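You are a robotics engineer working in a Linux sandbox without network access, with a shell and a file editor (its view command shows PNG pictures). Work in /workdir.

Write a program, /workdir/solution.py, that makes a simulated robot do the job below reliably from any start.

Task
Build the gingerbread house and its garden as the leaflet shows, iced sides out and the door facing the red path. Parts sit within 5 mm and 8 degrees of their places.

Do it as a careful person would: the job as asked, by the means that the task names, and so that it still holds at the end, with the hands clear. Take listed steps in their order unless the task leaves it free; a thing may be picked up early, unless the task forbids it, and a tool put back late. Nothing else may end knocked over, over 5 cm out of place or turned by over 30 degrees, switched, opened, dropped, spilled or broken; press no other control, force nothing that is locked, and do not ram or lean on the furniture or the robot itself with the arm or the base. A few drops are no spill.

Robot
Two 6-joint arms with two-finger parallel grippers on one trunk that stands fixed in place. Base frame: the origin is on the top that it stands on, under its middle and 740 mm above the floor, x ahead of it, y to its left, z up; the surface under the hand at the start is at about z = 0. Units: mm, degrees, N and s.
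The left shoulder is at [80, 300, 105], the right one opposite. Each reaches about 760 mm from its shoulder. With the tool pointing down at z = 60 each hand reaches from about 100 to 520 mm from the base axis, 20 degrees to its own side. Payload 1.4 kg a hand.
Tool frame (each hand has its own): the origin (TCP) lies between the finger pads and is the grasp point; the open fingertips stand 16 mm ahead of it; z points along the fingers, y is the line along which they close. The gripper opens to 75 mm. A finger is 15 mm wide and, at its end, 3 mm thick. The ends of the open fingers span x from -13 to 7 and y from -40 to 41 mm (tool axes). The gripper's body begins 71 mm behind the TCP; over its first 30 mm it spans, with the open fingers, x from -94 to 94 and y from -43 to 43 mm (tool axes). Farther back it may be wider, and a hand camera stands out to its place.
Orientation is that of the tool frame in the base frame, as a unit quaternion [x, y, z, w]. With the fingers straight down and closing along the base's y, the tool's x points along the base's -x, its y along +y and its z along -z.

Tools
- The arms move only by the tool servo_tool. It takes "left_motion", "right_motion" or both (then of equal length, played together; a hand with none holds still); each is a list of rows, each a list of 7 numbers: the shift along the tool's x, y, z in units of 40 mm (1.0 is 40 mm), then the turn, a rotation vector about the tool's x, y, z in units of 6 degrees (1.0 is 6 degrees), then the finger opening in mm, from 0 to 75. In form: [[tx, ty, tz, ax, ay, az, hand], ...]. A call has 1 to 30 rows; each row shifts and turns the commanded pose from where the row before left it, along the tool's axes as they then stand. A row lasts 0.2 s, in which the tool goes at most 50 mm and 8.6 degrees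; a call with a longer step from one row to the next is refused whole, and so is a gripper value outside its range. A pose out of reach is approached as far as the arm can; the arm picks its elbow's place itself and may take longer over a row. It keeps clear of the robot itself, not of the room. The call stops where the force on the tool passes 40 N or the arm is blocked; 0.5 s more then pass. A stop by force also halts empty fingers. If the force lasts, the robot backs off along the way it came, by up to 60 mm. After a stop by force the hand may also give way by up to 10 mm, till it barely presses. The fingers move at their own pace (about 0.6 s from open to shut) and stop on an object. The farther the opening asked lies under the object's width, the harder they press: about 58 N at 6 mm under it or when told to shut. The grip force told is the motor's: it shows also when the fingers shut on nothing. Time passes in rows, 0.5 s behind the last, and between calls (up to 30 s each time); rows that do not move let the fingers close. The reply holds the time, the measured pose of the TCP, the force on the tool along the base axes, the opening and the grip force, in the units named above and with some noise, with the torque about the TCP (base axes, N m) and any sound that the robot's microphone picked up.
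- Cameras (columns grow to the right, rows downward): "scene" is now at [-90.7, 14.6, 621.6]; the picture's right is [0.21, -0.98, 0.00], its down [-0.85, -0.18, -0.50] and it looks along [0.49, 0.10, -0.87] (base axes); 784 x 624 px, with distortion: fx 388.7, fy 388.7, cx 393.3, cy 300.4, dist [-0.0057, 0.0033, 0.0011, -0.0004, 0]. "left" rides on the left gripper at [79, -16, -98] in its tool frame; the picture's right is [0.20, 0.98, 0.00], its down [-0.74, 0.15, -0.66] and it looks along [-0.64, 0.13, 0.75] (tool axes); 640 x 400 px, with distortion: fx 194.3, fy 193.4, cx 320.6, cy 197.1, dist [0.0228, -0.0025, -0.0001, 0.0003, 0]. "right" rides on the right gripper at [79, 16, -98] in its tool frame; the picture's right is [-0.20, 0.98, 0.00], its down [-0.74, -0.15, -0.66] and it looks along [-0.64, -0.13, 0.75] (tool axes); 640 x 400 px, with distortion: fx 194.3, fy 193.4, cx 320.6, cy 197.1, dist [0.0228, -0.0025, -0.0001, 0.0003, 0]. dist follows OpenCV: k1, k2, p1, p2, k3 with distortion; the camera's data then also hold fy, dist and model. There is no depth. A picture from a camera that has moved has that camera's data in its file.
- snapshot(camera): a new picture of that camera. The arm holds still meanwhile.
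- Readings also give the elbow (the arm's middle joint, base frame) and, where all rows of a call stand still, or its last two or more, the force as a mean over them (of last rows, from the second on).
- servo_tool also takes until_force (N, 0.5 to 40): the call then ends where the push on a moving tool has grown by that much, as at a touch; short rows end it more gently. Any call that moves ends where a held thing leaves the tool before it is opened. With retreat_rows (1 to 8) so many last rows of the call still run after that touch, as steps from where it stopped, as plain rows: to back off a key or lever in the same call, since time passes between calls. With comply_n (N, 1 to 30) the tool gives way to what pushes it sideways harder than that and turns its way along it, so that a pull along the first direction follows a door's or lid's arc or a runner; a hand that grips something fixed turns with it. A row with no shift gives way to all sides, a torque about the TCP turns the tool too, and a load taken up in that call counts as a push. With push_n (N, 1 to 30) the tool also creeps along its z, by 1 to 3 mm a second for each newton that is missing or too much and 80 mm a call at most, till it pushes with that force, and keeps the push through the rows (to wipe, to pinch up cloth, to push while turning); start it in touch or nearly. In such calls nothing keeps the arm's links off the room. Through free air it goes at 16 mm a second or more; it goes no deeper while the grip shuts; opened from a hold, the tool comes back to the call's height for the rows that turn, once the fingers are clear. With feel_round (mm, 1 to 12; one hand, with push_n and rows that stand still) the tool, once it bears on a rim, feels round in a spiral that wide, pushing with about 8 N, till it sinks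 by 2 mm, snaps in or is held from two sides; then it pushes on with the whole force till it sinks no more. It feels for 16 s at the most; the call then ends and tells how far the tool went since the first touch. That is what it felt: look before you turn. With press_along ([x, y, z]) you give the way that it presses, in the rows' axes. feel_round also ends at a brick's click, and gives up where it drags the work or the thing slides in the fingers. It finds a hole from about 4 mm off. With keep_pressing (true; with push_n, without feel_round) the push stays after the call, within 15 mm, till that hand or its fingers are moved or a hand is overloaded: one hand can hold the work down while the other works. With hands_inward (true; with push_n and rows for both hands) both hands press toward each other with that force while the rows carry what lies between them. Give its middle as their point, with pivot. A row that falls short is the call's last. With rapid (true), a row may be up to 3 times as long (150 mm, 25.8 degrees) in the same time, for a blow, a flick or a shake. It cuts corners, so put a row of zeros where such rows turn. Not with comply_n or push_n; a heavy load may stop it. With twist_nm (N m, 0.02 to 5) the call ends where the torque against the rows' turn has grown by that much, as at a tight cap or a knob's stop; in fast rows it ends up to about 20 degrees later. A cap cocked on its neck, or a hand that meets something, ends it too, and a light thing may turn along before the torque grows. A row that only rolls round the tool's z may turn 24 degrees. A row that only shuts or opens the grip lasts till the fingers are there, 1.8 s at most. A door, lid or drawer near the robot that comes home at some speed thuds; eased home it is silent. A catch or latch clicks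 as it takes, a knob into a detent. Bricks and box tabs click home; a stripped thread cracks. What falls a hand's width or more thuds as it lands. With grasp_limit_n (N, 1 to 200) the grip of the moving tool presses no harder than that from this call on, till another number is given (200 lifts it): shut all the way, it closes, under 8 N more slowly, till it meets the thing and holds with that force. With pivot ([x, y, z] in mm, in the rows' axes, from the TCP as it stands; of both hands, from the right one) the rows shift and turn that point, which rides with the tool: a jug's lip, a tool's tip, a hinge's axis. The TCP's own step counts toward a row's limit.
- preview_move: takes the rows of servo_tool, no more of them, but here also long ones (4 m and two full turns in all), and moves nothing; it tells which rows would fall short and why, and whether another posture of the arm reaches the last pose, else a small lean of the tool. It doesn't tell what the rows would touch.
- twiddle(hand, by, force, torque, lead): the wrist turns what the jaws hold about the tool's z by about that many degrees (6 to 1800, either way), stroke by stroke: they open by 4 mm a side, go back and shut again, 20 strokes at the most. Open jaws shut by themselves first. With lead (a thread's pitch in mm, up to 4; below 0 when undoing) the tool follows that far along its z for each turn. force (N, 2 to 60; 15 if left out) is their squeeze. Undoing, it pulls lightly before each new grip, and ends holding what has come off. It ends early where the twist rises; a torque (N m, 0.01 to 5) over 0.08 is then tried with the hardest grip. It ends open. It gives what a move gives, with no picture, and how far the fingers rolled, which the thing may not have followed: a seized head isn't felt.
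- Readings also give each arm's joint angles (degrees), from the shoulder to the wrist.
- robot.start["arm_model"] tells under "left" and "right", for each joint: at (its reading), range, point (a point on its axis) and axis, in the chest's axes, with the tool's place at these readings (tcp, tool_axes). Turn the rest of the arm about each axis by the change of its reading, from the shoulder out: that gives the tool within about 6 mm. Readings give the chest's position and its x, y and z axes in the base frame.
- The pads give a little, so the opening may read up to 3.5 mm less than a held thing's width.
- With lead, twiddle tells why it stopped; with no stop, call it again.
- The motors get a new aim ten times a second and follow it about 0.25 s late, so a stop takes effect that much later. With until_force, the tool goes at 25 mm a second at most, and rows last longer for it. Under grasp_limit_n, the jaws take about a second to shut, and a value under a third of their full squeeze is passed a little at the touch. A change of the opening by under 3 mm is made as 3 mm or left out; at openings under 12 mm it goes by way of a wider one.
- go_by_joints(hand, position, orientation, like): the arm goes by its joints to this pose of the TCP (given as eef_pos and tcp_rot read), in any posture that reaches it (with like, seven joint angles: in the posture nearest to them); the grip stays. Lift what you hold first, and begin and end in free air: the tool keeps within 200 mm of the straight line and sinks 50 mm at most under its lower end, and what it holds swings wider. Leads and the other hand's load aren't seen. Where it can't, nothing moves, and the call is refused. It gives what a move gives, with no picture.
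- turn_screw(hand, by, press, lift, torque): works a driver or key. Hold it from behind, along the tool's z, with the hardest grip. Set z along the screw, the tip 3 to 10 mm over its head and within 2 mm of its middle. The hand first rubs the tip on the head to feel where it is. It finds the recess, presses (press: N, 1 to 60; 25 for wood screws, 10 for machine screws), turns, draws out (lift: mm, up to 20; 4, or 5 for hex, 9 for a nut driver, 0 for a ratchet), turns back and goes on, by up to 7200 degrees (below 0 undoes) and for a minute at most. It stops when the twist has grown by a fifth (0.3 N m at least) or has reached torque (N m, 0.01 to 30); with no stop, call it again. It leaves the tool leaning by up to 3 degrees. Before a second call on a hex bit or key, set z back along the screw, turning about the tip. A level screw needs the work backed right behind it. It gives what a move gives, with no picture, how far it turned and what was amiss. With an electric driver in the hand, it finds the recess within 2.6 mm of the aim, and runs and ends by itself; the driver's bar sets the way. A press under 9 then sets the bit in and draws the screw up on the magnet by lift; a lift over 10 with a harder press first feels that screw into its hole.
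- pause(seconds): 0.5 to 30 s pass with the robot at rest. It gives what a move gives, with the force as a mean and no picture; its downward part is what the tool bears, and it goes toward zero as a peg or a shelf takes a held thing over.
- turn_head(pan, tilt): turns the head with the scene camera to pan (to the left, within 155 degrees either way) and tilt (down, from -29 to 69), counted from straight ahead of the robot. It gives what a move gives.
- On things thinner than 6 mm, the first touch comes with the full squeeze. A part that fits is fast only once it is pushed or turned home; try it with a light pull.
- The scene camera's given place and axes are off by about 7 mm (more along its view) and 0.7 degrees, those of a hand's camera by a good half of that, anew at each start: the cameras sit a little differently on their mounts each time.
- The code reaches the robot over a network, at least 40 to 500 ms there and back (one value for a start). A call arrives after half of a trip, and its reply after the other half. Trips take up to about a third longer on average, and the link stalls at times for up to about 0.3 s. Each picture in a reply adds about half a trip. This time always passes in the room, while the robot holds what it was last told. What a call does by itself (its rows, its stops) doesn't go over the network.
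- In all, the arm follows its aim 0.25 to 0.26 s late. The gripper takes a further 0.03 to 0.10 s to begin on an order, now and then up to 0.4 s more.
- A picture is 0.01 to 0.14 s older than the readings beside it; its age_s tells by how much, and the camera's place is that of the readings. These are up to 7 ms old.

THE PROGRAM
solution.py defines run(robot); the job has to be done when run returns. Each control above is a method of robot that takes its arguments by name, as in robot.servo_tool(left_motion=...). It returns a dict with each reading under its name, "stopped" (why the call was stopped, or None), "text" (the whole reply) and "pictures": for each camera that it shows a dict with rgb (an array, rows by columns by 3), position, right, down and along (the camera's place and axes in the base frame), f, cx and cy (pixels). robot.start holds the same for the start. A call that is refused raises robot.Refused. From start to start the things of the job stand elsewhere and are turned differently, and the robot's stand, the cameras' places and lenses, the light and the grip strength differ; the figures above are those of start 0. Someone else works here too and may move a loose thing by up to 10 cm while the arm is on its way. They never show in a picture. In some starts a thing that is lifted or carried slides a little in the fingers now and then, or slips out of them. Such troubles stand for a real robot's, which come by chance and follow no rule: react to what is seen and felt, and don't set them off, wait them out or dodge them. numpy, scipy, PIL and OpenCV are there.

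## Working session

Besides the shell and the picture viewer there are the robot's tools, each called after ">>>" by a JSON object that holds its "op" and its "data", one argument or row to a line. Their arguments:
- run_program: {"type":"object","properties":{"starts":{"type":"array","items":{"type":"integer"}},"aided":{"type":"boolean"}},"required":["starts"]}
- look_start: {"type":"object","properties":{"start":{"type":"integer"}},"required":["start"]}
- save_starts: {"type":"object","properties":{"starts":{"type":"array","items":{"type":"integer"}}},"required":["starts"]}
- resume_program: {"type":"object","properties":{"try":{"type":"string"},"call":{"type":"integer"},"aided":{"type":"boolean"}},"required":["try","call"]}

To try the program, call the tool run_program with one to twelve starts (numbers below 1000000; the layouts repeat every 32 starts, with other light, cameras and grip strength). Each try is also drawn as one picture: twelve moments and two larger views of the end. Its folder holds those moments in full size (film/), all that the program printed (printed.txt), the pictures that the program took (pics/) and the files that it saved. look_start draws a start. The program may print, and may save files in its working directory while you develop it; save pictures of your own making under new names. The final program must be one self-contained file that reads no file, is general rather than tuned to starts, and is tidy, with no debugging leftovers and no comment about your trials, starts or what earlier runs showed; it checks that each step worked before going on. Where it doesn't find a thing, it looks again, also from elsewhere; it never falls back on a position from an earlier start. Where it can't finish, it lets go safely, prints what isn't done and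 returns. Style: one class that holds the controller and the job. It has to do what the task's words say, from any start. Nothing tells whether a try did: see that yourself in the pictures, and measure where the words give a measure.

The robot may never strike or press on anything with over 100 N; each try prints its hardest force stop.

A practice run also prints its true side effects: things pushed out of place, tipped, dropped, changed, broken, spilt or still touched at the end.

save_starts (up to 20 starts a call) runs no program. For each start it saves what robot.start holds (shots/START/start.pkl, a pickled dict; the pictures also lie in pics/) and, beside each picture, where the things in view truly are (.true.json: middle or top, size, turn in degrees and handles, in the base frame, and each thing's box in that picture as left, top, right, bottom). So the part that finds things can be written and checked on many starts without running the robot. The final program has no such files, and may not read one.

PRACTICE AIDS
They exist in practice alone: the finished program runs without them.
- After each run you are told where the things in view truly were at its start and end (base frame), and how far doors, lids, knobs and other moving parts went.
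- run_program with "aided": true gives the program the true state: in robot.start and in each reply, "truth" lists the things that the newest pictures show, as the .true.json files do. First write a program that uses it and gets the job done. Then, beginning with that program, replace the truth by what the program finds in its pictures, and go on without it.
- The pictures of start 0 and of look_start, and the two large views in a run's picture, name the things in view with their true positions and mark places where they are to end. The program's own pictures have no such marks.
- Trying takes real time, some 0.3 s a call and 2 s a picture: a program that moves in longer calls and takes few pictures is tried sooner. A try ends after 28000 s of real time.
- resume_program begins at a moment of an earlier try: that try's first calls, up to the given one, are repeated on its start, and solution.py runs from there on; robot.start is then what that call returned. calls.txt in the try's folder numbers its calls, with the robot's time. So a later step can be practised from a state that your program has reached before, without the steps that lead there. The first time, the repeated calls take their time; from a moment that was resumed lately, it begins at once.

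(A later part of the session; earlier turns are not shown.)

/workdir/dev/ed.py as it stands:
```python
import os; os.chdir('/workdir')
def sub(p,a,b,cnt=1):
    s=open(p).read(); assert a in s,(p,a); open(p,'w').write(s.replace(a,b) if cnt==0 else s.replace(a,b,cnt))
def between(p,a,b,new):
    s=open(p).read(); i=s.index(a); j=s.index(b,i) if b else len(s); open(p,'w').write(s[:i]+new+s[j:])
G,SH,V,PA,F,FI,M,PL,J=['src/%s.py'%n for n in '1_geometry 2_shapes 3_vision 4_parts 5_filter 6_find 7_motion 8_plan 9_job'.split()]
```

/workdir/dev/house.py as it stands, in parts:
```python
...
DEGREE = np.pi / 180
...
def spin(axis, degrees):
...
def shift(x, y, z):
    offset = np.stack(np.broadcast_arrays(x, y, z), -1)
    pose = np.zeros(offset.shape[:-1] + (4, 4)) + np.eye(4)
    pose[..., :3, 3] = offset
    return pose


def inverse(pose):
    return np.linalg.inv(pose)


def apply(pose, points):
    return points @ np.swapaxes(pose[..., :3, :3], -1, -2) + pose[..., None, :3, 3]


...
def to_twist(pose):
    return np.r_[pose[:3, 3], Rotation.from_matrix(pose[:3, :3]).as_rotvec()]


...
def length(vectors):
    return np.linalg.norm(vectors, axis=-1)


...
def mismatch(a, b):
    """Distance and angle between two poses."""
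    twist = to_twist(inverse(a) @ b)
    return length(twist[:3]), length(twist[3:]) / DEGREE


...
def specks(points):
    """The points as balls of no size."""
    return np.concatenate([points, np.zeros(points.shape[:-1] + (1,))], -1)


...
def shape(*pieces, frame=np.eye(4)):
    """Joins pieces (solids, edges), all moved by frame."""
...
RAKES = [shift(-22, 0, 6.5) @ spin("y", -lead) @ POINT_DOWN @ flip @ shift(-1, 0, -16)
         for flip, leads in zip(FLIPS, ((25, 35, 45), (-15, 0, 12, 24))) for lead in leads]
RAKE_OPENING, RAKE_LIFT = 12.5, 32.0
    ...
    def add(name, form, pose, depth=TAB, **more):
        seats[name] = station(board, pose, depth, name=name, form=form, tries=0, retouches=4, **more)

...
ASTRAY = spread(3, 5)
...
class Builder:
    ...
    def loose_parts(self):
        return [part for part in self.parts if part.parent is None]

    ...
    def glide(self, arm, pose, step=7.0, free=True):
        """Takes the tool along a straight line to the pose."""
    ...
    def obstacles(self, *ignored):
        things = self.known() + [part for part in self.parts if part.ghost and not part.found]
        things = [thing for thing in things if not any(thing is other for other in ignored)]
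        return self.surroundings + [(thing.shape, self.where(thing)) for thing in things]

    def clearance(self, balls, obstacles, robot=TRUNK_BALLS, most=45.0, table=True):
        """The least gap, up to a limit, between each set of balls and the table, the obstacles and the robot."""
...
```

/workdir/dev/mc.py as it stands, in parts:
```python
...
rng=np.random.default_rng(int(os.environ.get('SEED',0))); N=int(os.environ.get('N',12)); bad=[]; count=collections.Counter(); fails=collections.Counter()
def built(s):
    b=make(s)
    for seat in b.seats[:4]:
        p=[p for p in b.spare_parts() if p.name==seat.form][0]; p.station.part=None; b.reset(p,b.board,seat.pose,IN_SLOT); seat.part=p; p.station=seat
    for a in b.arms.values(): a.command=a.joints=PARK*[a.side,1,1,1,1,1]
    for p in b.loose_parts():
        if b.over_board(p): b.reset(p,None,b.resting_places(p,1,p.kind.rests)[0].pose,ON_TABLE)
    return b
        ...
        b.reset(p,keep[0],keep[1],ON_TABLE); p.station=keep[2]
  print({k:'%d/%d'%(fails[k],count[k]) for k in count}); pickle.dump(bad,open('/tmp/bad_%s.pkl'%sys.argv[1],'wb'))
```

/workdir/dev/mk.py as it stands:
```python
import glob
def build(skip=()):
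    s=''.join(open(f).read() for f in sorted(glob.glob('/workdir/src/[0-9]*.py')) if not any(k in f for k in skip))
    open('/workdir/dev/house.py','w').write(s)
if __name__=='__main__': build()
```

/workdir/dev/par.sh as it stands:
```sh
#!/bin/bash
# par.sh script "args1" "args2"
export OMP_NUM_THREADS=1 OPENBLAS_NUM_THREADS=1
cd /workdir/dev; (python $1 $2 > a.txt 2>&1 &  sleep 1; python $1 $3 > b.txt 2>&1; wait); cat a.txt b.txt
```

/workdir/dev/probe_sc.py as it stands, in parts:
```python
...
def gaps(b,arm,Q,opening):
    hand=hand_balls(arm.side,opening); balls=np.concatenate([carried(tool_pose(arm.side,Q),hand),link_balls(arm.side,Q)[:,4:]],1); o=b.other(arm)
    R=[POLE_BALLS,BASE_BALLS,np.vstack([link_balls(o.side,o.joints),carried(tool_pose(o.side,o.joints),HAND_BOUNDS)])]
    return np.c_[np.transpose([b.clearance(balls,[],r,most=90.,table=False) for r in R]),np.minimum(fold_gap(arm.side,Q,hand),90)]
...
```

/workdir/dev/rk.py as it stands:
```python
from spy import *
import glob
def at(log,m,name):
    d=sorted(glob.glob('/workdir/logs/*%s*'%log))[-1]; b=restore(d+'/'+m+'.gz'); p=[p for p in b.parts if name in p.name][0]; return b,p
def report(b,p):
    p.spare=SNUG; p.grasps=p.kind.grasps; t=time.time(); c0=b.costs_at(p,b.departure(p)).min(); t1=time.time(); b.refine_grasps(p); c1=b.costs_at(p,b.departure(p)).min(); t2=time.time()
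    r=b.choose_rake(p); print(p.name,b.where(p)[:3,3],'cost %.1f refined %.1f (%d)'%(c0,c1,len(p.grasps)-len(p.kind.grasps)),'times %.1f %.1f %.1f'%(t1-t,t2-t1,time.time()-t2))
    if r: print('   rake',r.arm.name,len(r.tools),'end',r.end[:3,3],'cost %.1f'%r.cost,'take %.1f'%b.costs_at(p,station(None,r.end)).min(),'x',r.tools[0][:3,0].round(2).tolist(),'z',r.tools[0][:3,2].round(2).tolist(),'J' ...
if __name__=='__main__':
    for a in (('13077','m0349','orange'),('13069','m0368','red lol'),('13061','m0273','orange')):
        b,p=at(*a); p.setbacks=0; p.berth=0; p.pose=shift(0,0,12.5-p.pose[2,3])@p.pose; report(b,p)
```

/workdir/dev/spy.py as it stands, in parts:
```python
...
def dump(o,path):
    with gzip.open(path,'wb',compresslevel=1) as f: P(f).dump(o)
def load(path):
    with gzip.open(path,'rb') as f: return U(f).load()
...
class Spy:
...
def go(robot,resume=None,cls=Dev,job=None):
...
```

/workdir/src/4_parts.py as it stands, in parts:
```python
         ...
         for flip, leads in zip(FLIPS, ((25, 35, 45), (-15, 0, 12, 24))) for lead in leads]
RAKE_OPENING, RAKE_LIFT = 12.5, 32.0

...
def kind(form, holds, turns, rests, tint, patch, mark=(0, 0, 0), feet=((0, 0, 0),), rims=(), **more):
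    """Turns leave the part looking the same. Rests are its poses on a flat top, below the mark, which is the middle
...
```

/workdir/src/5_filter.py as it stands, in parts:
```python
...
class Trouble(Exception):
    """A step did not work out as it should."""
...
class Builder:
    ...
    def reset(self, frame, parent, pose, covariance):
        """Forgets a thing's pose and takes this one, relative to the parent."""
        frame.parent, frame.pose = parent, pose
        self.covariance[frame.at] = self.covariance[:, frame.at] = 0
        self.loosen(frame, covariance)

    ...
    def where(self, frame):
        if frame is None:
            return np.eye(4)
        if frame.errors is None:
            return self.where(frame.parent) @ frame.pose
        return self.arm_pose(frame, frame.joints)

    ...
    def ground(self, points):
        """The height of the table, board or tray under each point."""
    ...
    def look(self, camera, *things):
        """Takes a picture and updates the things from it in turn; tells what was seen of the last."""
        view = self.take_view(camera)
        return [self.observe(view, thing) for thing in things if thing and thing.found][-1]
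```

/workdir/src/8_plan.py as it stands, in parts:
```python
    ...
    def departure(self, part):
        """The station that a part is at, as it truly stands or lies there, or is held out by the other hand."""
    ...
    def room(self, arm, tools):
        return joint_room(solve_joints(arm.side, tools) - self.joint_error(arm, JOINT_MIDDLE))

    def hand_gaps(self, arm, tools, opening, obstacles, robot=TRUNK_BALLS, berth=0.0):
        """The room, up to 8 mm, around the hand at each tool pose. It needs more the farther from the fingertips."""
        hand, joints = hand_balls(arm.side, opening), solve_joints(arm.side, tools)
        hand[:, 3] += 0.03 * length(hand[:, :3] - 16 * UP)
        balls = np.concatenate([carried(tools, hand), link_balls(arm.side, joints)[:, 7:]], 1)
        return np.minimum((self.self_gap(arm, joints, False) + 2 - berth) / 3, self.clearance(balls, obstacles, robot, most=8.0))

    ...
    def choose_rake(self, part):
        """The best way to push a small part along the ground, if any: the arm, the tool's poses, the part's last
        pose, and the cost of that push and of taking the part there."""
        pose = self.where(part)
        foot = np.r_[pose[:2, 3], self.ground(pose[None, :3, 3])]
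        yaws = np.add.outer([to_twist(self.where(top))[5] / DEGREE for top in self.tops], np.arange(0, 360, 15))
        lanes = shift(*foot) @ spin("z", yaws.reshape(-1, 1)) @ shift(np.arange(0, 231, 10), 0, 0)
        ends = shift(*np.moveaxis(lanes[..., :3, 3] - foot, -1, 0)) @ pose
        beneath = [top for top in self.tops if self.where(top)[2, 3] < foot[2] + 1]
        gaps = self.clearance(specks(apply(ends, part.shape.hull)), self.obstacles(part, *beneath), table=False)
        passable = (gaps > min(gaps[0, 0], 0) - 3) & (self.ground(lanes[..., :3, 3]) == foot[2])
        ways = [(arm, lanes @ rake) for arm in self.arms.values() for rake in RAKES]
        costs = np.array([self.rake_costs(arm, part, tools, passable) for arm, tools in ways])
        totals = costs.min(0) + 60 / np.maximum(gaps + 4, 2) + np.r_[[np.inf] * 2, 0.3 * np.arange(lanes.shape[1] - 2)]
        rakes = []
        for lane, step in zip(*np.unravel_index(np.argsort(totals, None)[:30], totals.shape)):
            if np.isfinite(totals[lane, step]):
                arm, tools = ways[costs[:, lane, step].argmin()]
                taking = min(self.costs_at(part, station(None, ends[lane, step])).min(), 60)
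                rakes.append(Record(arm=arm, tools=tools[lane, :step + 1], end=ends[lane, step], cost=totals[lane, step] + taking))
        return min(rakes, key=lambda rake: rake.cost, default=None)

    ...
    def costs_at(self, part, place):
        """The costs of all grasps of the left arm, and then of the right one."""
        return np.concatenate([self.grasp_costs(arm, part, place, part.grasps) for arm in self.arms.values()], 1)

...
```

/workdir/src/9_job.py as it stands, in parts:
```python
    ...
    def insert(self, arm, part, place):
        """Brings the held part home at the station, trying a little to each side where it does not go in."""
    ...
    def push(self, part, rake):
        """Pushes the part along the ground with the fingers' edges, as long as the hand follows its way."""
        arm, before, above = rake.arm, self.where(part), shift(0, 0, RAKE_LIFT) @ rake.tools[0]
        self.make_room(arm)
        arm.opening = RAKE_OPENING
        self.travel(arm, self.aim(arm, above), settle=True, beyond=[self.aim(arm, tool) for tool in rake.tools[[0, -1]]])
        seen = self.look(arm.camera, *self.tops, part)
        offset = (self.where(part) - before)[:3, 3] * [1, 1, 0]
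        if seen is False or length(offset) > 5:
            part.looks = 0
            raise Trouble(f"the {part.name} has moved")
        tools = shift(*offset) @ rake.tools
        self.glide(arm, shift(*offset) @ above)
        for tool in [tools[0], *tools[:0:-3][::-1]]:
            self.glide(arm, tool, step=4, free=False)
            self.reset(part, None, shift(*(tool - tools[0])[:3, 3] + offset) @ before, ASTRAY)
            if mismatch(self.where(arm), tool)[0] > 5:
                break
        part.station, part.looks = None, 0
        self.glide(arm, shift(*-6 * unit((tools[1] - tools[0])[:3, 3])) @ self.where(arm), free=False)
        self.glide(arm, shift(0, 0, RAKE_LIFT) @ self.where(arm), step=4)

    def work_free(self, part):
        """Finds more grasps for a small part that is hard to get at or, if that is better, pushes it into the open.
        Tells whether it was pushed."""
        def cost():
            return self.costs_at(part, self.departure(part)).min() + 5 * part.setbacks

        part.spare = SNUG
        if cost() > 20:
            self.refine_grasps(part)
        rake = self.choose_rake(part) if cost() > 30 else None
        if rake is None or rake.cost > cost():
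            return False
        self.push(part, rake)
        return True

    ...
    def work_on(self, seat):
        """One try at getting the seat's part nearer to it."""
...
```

```bash
cd /workdir/dev; export OMP_NUM_THREADS=1; cat > /tmp/r2.py <<'E'
import sys; sys.path.insert(0,'/workdir/dev')
from rk import *
b,p=at('13077','m0349','orange'); p.setbacks=0; p.berth=0; p.pose=shift(0,0,12.5-p.pose[2,3])@p.pose
for t in b.tops+b.loose_parts(): W=b.where(t); print(t.name,W[:3,3],to_twist(W)[3:]/DEGREE)
pose=b.where(p); foot=np.r_[pose[:2,3],0]
for top in (b.board,b.trays['tray']):
  for k in (0,180):
    yaw=to_twist(b.where(top))[5]/DEGREE+k
    lanes=shift(*foot)@spin('z',yaw)@shift(np.arange(0,231,10),0,0); ends=shift(*np.moveaxis(lanes[...,:3,3]-foot,-1,0))@pose
    print(top.name,k,b.clearance(specks(apply(ends,p.shape.hull)),b.obstacles(p),table=False).round().astype(int).tolist())
    for arm in b.arms.values():
        for i,r in enumerate(RAKES):
            T=lanes@r; room=b.room(arm,T)
            if room[0]>0: print('   ',arm.name,i,'room',room[[0,5,10,15]],b.hand_gaps(arm,T,12.5,b.obstacles(p))[::2].round().astype(int).tolist(),b.hand_gaps(arm,T[:1],12.5,[(p.shape,pose)]))
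E
python /tmp/r2.py; cat viz.py | head -40
```

```text
board [345.5 157.8  18.1] [-0.1  0.1 -0.9]
tray [349.7 448.7  15.9] [ 0.1  0.1 -0.5]
tray [ 341.6 -137.3   15.9] [ 0.   0.  -1.3]
roof [146.1  85.7   8.3] [   0.1   -0.3 -164.3]
roof [183.5 497.4   6.6] [  25.2    1.5 -174.4]
red lollipop [ 459.9 -335.3   12.4] [ 116.4   15.8 -115.9]
orange lollipop [343.4   9.8  12.5] [-1.7 80.2 -0.9]
yellow gumdrop [269.2 -35.1  25.5] [ 126.7    1.1 -126.5]
board 0 [-2, -2, -2, -2, -2, -2, -2, -2, -2, -2, 0, 5, 8, 8, 8, 8, 2, -6, -12, -18, -22, -24, -24, -24]
    left 0 room [45.9 45.  42.4 37.5] [-2, -2, -2, -2, -2, -2, -2, 4, 4, 4, -8, -23] [2.4]
    left 1 room [41.8 49.  56.2 53.6] [-2, -2, -2, -2, -2, -2, -2, 3, 3, 3, -7, -21] [2.4]
    left 2 room [34.  39.7 47.4 57.3] [-2, -6, -6, -6, -6, -7, -6, -6, -6, -6, -6, -18] [2.4]
    right 0 room [49.6 48.7 46.1 38.5] [-2, -2, -2, -2, -2, -2, -2, 4, 4, 4, -8, -23] [2.4]
    right 1 room [47.3 54.1 59.5 54.5] [-2, -2, -2, -2, -2, -2, -2, 3, 3, 3, -7, -21] [2.4]
    right 2 room [40.  45.1 52.3 56.3] [-2, -2, -2, -8, -9, -9, -9, -8, -8, -8, -8, -18] [2.4]
board 180 [-2, -2, -2, -2, -2, -2, -2, -2, -2, -1, 0, 0, -2, -2, -3, -3, -3, -3, -3, -3, -3, -3, -3, -3]
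    left 3 room [33.7 36.5 37.7 37.6] [-1, -1, -1, -1, -1, -1, -1, 5, -2, -4, -12, -27] [2.9]
    left 4 room [15.3 21.7 26.  28.9] [-1, -1, -1, -1, -1, -1, -1, 2, -2, -3, -2, -14] [4.5]
    right 3 room [37.8 40.7 42.  42.1] [-1, -1, -1, -1, -1, -1, -1, 5, -2, -4, -8, -21] [2.9]
    right 4 room [19.6 26.4 30.9 34. ] [-1, -1, -1, -1, -1, -1, -1, 2, -2, -3, -2, -9] [4.5]
    right 5 room [ 0.1 13.4 20.8 26.3] [-2, -2, -2, -2, -2, -2, -2, 0, -2, -4, -4, -4] [5.]
tray 0 [-2, -2, -2, -2, -2, -2, -2, -1, -1, -1, 0, 6, 7, 7, 7, 8, 2, -6, -12, -18, -22, -24, -24, -24]
    left 0 room [46.1 45.2 42.5 37.6] [-2, -2, -2, -2, -1, -1, -1, 4, 4, 4, -8, -23] [2.3]
    left 1 room [41.6 48.9 56.4 53.7] [-2, -2, -2, -2, -1, -1, -1, 3, 3, 3, -7, -21] [1.9]
    left 2 room [33.8 39.5 47.4 57.3] [-2, -6, -6, -6, -6, -7, -6, -6, -6, -6, -6, -18] [1.9]
    right 0 room [49.4 48.6 46.  38.6] [-2, -2, -2, -2, -1, -1, -1, 4, 4, 4, -8, -23] [2.3]
    right 1 room [47.5 54.2 59.4 54.5] [-2, -2, -2, -2, -1, -1, -1, 3, 3, 3, -7, -21] [1.9]
    right 2 room [40.3 45.3 52.4 56.1] [-2, -2, -2, -8, -9, -9, -9, -8, -8, -8, -8, -18] [1.9]
tray 180 [-2, -2, -2, -2, -2, -2, -2, -2, -2, -2, 0, 0, -2, -3, -3, -3, -3, -3, -3, -3, -3, -3, -3, -3]
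    left 3 room [33.8 36.6 37.8 37.8] [-1, -1, -1, -1, -1, -1, -1, 5, -3, -4, -12, -27] [2.9]
    left 4 room [15.3 21.7 26.  29. ] [-1, -1, -1, -1, -1, -1, -1, 2, -3, -3, -2, -14] [4.5]
    right 3 room [37.8 40.6 41.9 41.9] [-1, -1, -1, -1, -1, -1, -1, 5, -3, -4, -7, -20] [2.9]
    right 4 room [19.7 26.4 30.9 34. ] [-1, -1, -1, -1, -1, -1, -1, 2, -3, -3, -2, -9] [4.5]
    right 5 room [ 0.4 13.5 20.9 26.4] [-1, -2, -2, -2, -2, -2, -2, -1, -2, -4, -4, -4] [5.]
from house import *
from lib import sheet
import pickle, time
np.set_printoptions(precision=2,suppress=True,linewidth=170)
def dots(view,pose,res):
    return project(view,apply(pose@from_twist(res.twist),res.edges['point'])),res.hits,res.edges['kind']
def draw(rgb,D,s=2,crop=None,flip=False,gamma=.8):
    im=cv2.resize(np.asarray(rgb,np.uint8),None,fx=s,fy=s,interpolation=cv2.INTER_CUBIC); im=(255*(im/255)**gamma).astype(np.uint8)
    for px,hits,kind in D:
        for p,h,k in zip(px,hits,kind):
            c=((0,255,0) if k==0 else (0,255,255) if k==1 else (0,0,255)) if h>.45 else (255,0,255); x,y=np.round((p+.5)*s-.5).astype(int); im[max(y-1,0):y+1,max(x-1,0):x+1]=c
    if crop: x0,y0,x1,y1=crop; im=im[int(y0*s):int(y1*s),int(x0*s):int(x1*s)]
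    return im[::-1,::-1] if flip else im
```

```bash
cd /workdir/dev; cat > e5.py <<'E'
from ed import *
sub(PL,'''        yaws = np.add.outer([to_twist(self.where(top))[5] / DEGREE for top in self.tops], np.arange(0, 360, 15))
        lanes = shift(*foot) @ spin("z", yaws.reshape(-1, 1)) @ shift(np.arange(0, 231, 10), 0, 0)
''','''        lanes = np.array([shift(*foot) @ spin("z", to_twist(self.where(top))[5] / DEGREE + turn) @ shift(RAKE_STEPS, side, 0)
                          for top in self.tops for turn in range(0, 360, 15) for side in (-2.5, 0, 2.5)])
''')
sub(PL,"(gaps > min(gaps[0, 0], 0) - 3)","(gaps > -3)")
sub(PL,"np.r_[[np.inf] * 2, 0.3 * np.arange(lanes.shape[1] - 2)]","np.where(RAKE_STEPS > 15, RAKE_STEPS / 30, np.inf)")
sub(PA,"RAKE_OPENING, RAKE_LIFT = 12.5, 32.0","RAKE_OPENING, RAKE_LIFT, RAKE_STEPS = 12.5, 32.0, np.arange(0, 231, 10)")
between(J,'''        seen = self.look(arm.camera, *self.tops, part)''','''    def work_free''','''        if self.look(arm.camera, *self.tops, part) is False or mismatch(self.where(part), before)[0] > 5:
            part.looks = 0
            raise Trouble(f"the {part.name} has moved")
        self.glide(arm, above)
        part.station, part.looks = None, 0
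        for tool in [rake.tools[0], *rake.tools[:0:-3][::-1]]:
            self.glide(arm, tool, step=4, free=False)
            self.reset(part, None, shift(*(tool - rake.tools[0])[:3, 3]) @ before, ASTRAY)
            if mismatch(self.where(arm), tool)[0] > 5:
                break
        back = shift(*0.6 * (rake.tools[0] - rake.tools[1])[:3, 3]) @ self.where(arm)
        self.glide(arm, back, free=False)
        self.glide(arm, shift(0, 0, RAKE_LIFT) @ back, step=4)

''')
E
python e5.py; python mk.py; export OMP_NUM_THREADS=1; python rk.py
```

```text
orange lollipop [343.4   9.8  12.5] cost inf refined 36.0 (24) times 0.2 1.9 8.9
   rake left 13 end [463.4   5.4  12.5] cost 40.1 take 17.0 x [-0.91, 0.01, -0.42] z [0.42, -0.01, -0.91] J [[-52.0, 20.0, 104.0, 39.0, -19.0, -49.0], [-40.0, 38.0, 78.0, 44.0, -16.0, -37.0]]
red lollipop [ 650.8 -512.2   12.5] cost inf refined 11.0 (24) times 0.0 0.1 0.4
orange lollipop [ 589.8 -158.4   12.5] cost 8.5 refined 8.5 (29) times 0.0 0.3 0.8
   rake right 3 end [ 593.3 -138.6   12.5] cost 25.7 take 15.6 x [-0.21, -0.68, -0.71] z [0.21, 0.68, -0.71] J [[3.0, 49.0, 64.0, 48.0, -41.0, -62.0], [5.0, 51.0, 61.0, 47.0, -41.0, -59.0]]
```

```bash
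cd /workdir/dev; python - <<'E'
from ed import *
sub(J,"rake.cost > cost():","rake.cost > cost() + 10:")
E
cd /workdir/dev; python - <<'E'
import json,glob,numpy as np
for s in range(26):
    f=glob.glob(f'../shots/{s}/pics/*scene*.true.json')+glob.glob(f'../shots/{s}/*scene*.true.json')
    T=json.load(open(f[0]))
    if s==0: print(str(T)[:600])
    break
E
cat lol.py | head -30
```

```text
{'time_s': 0.0, 'things': [{'name': 'snow board', 'centre': [360.0, 160.0, 9.0], 'size': [276.0, 212.0, 18.0], 'yaw': -88.0, 'tilt': 0, 'foot_top_z': [0.0, 18.0], 'box': [286, 202, 440, 309]}, {'name': 'front gable', 'centre': [387.0, 574.0, 68.0], 'size': [110.0, 10.0, 126.0], 'yaw': 3.0, 'tilt': 0, 'foot_top_z': [5.0, 131.0]}, {'name': 'side wall', 'centre': [394.0, 448.0, 40.0], 'size': [111.0, 7.0, 70.0], 'yaw': 3.0, 'tilt': 0, 'foot_top_z': [5.0, 75.0], 'box': [221, 175, 244, 235]}, {'name': 'roof panel', 'centre': [220.0, 268.0, 26.0], 'size': [94.0, 158.0, 25.0], 'yaw': -75.0, 'tilt': 9
# lollipop seatings: grasp, presses, outcome, true tilts
from sh import *
import re
def truth(C,n,name,step=-1):
    for k in range(n,n+step*12,step):
        t=(C[k][3].get('truth') or []) if k in C else []; t=t['things'] if isinstance(t,dict) else t
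        for x in t:
            if x['name']==name: return k,x
    return None,dict(tilt=-1)
for k in sys.argv[1:]:
    d=logdir(k); C=calls(d); L=open(d+'/log.txt').read().split('\n'); idx=[i for i,l in enumerate(L) if ' MOVE ' in l or ' CHECK' in l]
    for a,e in zip(idx,idx[1:]+[len(L)]):
        if 'lollipop' not in L[a]: continue
        seg=L[a:e]; name=re.search(r'MOVE (\w+ lollipop)',L[a])[1]; n0=int(L[a].split()[0])
        g=[i for i,l in enumerate(seg) if 'grip pick' in l]
        if not g: print(k,n0,name[:3],'no pick'); continue
        sn=[int(l.split()[0]) for l in seg[g[0]:] if ' see ' in l]
        if not sn: continue
        b=restore('%s/s%04d.gz'%(d,sn[0])); arm=[x for x in b.arms.values() if x.held]
        if not arm: continue
        arm=arm[0]; P=arm.grasp.pose; ax=P[2,:3]
        presses=sum('press_home insert' in l for l in seg); put=[l for l in seg if ' PUT ' in l]; to=put[0].split('>')[1].split()[0] if put else '-'
        if to=='table' and not presses and not any('TURNED' in l for l in seg): print(k,n0,name[:3],arm.name[0],'relay'); continue
        rel=[int(l.split()[0]) for l in seg if 'grip release' in l]
        tl=[truth(C,rel[0]-1,name)[1]['tilt']]+[truth(C,r,name)[1]['tilt'] for r in rel]+[truth(C,rel[-1]+1,name,1)[1]['tilt']] if rel else []
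        print(k,n0,name[:3],arm.name[0],'up in tool x%.2f y%.2f z%.2f'%tuple(ax),'d%.0f'%length(P[:3,3]),'presses',presses,'spirals',sum('settle press_home' in l for l in seg),'TURNED'*sum('TURNED' in l for l in seg),'>',to,tl,'calls',int(seg[-1].split()[0] if seg[-1] else 0)-n0)
```

```bash
cd /workdir/dev; cat > mc2.py <<'E'
# start-like positions of small things: grasp / refined / rake
from mc import *
N=int(os.environ.get('N',20)); out=collections.Counter(); bad=[]
class S2(Sim):
    def push(s,part,rake): s.reset(part,None,rake.end,ON_TABLE); s.trace+=' rake%d(%.0f)'%(len(rake.tools),rake.cost)
for s in map(int,sys.argv[1:]):
    b=built(s); b.__class__=S2; TR=inverse(b.where(b.trays['tray']))
    for p in b.parts[-3:]:
        keep=b.where(p)
        for _ in range(N):
            while True:
                xy=np.array([rng.uniform(90,680),rng.uniform(-800,300)])
                if not 120<length(xy-[80,-300])<630 or length(xy)<130: continue
                g=b.ground(np.r_[xy,0][None])[0]; W=shift(*xy,g)@spin('z',rng.uniform(0,360))@p.kind.rests[rng.integers(len(p.kind.rests))]
                H=apply(W,p.shape.hull); G=b.ground(H)
                if G.max()==g==G.min() and b.clearance(specks(H)[None],b.obstacles(p,*b.tops),table=False)[0]>2: break
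            b.reset(p,None,W,ON_TABLE); b.trace=''; p.setbacks=0
            p.grasps=p.kind.grasps; p.spare=SNUG; c0=b.costs_at(p,b.departure(p)).min()
            for k in range(3):
                p.grasps=p.kind.grasps
                if not b.work_free(p): break
            c=b.costs_at(p,b.departure(p)).min(); key=(p.name.split()[1],'easy' if c0<20 else 'fail' if c>99 else ('raked' if b.trace else 'refined')+('' if c<30 else ' marginal')); out[key]+=1
            if c>30 or b.trace: print(s,p.name[:7],'base',W[:3,3].round().astype(int).tolist(),'tray',(TR@W)[:2,3].round().astype(int).tolist(),'ax',W[:3,2].round(1).tolist(),'%.0f%s > %.0f'%(c0,b.trace,c),flush=True)
            if c>99: bad.append((s,b.parts.index(p),W))
        b.reset(p,None,keep,ON_TABLE)
print(sorted(out.items())); pickle.dump(bad,open('/tmp/bad_%s.pkl'%sys.argv[1],'wb'))
E
time N=14 ./par.sh mc2.py "0 2 4 6" "1 3 5 7"
```

```text
0 orange  base [529, -605, 12] tray [195, -470] ax [-0.8, 0.6, 0.2] inf > inf
2 yellow  base [318, -128, 27] tray [-16, 305] ax [-0.5, -0.9, 0.0] inf > inf
4 red lol base [421, -143, 30] tray [75, 301] ax [0.6, -0.8, 0.2] inf > 44
4 orange  base [538, -717, 12] tray [196, -272] ax [-0.7, 0.7, 0.2] inf > 36
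4 yellow  base [634, -430, 9] tray [289, 16] ax [0.1, -1.0, 0.0] inf > 30
4 yellow  base [299, -298, 9] tray [-46, 145] ax [-0.8, -0.6, 0.0] inf rake8(15) > 4
4 yellow  base [510, -423, 9] tray [166, 21] ax [-0.6, -0.8, 0.0] 32 rake5(20) > 7
6 orange  base [572, -651, 12] tray [229, -455] ax [0.7, -0.7, 0.2] inf > inf
6 yellow  base [559, -633, 14] tray [216, -437] ax [0.0, 0.0, 1.0] inf > inf
[(('gumdrop', 'easy'), 49), (('gumdrop', 'fail'), 2), (('gumdrop', 'raked'), 2), (('gumdrop', 'refined'), 2), (('gumdrop', 'refined marginal'), 1), (('lollipop', 'easy'), 102), (('lollipop', 'fail'), 2), (('lollipop', 'refined'), 6), (('lollipop', 'refined marginal'), 2)]
3 red lol base [539, -679, 12] tray [200, -544] ax [-0.7, -0.7, 0.2] inf > inf
3 yellow  base [226, -642, 9] tray [-112, -506] ax [-0.0, -1.0, 0.0] inf > inf
3 yellow  base [532, -620, 9] tray [194, -484] ax [-0.4, -0.9, 0.0] inf > inf
7 red lol base [572, -651, 12] tray [225, -521] ax [0.7, -0.7, 0.2] inf > inf
7 orange  base [573, -529, 12] tray [226, -399] ax [0.6, -0.8, 0.2] 41 > 41
[(('gumdrop', 'easy'), 49), (('gumdrop', 'fail'), 2), (('gumdrop', 'refined'), 5), (('lollipop', 'easy'), 101), (('lollipop', 'fail'), 2), (('lollipop', 'refined'), 8), (('lollipop', 'refined marginal'), 1)]
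real	1m43.290s
user	3m7.164s
sys	0m2.122s
```

```bash
cd /workdir/dev; python - <<'E'
import json,glob,numpy as np
names=set()
for s in range(26):
    T={}
    for f in glob.glob(f'../shots/{s}/**/*.true.json',recursive=True):
        for t in json.load(open(f))['things']: T[t['name']+str(t['centre'])]=t; names.add(t['name'])
    B=[t for t in T.values() if t['name']=='snow board']
    by=B[0]['centre'][1] if B else np.nan
    off=min((0,-50,-300,-400),key=lambda o:abs(by-160-o))
    print(s,'off',off,'board',B and B[0]['centre'][:2],' '.join('%s(%d,%d|%d)'%(t['name'][:3],t['centre'][0],t['centre'][1]-off+135,t['centre'][2]) for t in T.values() if 'lolli' in t['name'] or 'yellow' in t['name']))
print(names)
E
```

```text
0 off 0 board [360.0, 160.0] red(171,-2|8)
1 off 0 board [308.0, 167.0] red(427,-144|16)
2 off -300 board [327.0, -120.0] red(490,-199|8)
3 off 0 board [345.0, 160.0] red(553,-8|8)
4 off -300 board [353.0, -136.0] red(343,-213|8)
5 off -400 board [356.0, -233.0] red(291,-196|8)
6 off -50 board [317.0, 120.0] red(393,-182|8)
7 off 0 board [341.0, 159.0] red(113,142|8)
8 off 0 board [337.0, 169.0] red(327,-141|16)
9 off 0 board [330.0, 153.0] red(182,-12|16)
10 off 0 board [339.0, 171.0] red(577,-18|8)
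11 off 0 board [332.0, 150.0] red(424,-131|18)
12 off 0 board [335.0, 164.0] red(543,16|8)
13 off -300 board [348.0, -148.0] red(408,-207|8)
14 off -300 board [335.0, -143.0] red(534,-67|8)
15 off -300 board [309.0, -149.0] red(186,-85|15)
16 off -50 board [345.0, 110.0] red(648,9|8)
17 off -400 board [329.0, -218.0] red(437,-149|16)
18 off -50 board [320.0, 124.0] red(111,221|8)
19 off 0 board [343.0, 163.0] red(604,12|8)
20 off 0 board [340.0, 161.0] red(458,-218|8)
21 off 0 board [345.0, 160.0] red(494,-194|8)
22 off -400 board [325.0, -210.0] red(636,39|8)
23 off 0 board [345.0, 160.0] red(268,-216|8)
24 off 0 board [329.0, 187.0] red(577,35|8)
25 off -300 board [344.0, -148.0] red(492,-198|8)
{'candy stick', 'gingerbread man', 'roof panel', 'snow board', 'side wall', 'upper tree half', 'back gable', 'garden fence', 'lower tree half', 'red lollipop', 'front gable'}
```

```bash
cd /workdir; ls runs | tail -8; cat > solution.py <<'E'
import sys; sys.path.insert(0,'/workdir/dev')
from spy import *
def job(b):
    for p in b.parts: p.setbacks=0; p.berth=0.0
    seat=[s for s in b.seats if s.name=='orange lollipop'][0]; seat.tries=4
    while not seat.part and seat.tries>0: b.work_on(seat)
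def run(robot):
    Spy.limit=1700; go(robot,resume='/workdir/logs/31185645_13077/m0349.gz',job=job)
E
cd dev; python mk.py; grep -n "MOVE\|TROUBLE" ../logs/31185645_13077/log.txt | head -20
```

```text
031_start23
031_start24
031_start25
033_start18
033_start21
033_start22
034_start18
035_start18
103:85 t146 MOVE roof [200.9 113.2  19.5]
147:119 t208 MOVE yellow gumdrop [255.5 220.7  31.1]
162:133 t245 TROUBLE the right arm would meet the robot
163:134 t245 MOVE yellow gumdrop [248.4 221.   27.6]
201:162 t313 MOVE wall [434.4 416.6  39.7]
248:191 t372 MOVE wall [316.1 160.8  42. ]
295:220 t432 MOVE wall [436.  351.9  39.5]
372:262 t514 MOVE back gable [436.4 482.   68.2]
419:291 t574 MOVE back gable [315.9 159.3  70.2]
466:320 t636 MOVE front gable [435.9 543.8  68.3]
513:349 t697 MOVE orange lollipop [322.6   9.6  11.4]
523:358 t715 TROUBLE no way to take the orange lollipop to its place
524:359 t715 MOVE orange lollipop [324.2   7.4   8.8]
528:362 t734 TROUBLE no way to take the orange lollipop to its place
529:363 t734 MOVE orange lollipop [324.2   7.7   9. ]
533:366 t757 TROUBLE no way to take the orange lollipop to its place
```

>>> {"op": "resume_program", "data": {
  "try": "033_start21",
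  "call": 349,
  "aided": true
}}

```text
start 21: the program ran to its end; ended at 988 s after 122 calls; force stops 0; side effects: none; picture: runs/036_start21/film.png
truly, at the start (base frame, mm): snow board middle [345.0, 160.0, 9.0], turned -90.0 degrees; front gable middle [423.0, 546.0, 68.0], turned 2.0 degrees; side wall middle [427.0, 420.0, 40.0], turned 2.0 degrees; roof panel middle [199.0, 109.0, 25.0], turned -63.0 degrees; lower tree half middle [457.0, -39.0, 39.0], turned 0.0 degrees; upper tree half middle [457.0, -167.0, 45.0], turned 0.0 degrees; garden fence middle [381.0, -39.0, 27.0], turned 0.0 degrees; back gable middle [425.0, 484.0, 68.0], turned 2.0 degrees; side wall middle [428.0, 356.0, 40.0], turned 2.0 degrees; roof panel middle [184.0, 469.0, 27.0], turned -173.0 degrees; lower tree half middle [457.0, -103.0, 39.0], turned 0.0 degrees; upper tree half middle [457.0, -231.0, 45.0], turned 0.0 degrees; garden fence middle [381.0, -103.0, 27.0], turned 0.0 degrees; gingerbread man middle [381.0, -167.0, 37.0], turned 0.0 degrees; candy stick middle [235.0, -135.0, 26.0], turned -90.0 degrees; red lollipop middle [494.0, -329.0, 8.0], turned -82.0 degrees
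truly, at the end (base frame, mm): snow board middle [345.0, 160.0, 9.0], turned -90.0 degrees; front gable middle [312.0, 160.0, 70.0], turned -90.0 degrees; side wall middle [373.0, 212.0, 42.0], turned 180.0 degrees; roof panel middle [147.0, 83.0, 13.0], turned 17.0 degrees; lower tree half middle [457.0, -39.0, 39.0], turned 0.0 degrees; upper tree half middle [457.0, -167.0, 45.0], turned 0.0 degrees; garden fence middle [381.0, -39.0, 27.0], turned 0.0 degrees; back gable middle [432.0, 161.0, 70.0], turned 90.0 degrees; side wall middle [374.0, 109.0, 42.0], turned 0.0 degrees; roof panel middle [164.0, 466.0, 24.0], turned -171.0 degrees; lower tree half middle [457.0, -103.0, 39.0], turned 0.0 degrees; upper tree half middle [457.0, -231.0, 45.0], turned 0.0 degrees; garden fence middle [381.0, -103.0, 27.0], turned 0.0 degrees; gingerbread man middle [381.0, -167.0, 37.0], turned 0.0 degrees; candy stick middle [235.0, -135.0, 26.0], turned -90.0 degrees; red lollipop middle [494.0, -329.0, 8.0], turned -82.0 degrees
LOG /workdir/logs/31203709_14002
EMPTY ['red lollipop', 'green gumdrop', 'purple gumdrop', 'yellow gumdrop', 'left roof panel', 'right roof panel', 'candy stick', 'left lower tree half', 'right lower tree half', 'left upper tree half', 'right upper tree half', 'left fence', 'right fence', 'gingerbread man'] real 328
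```

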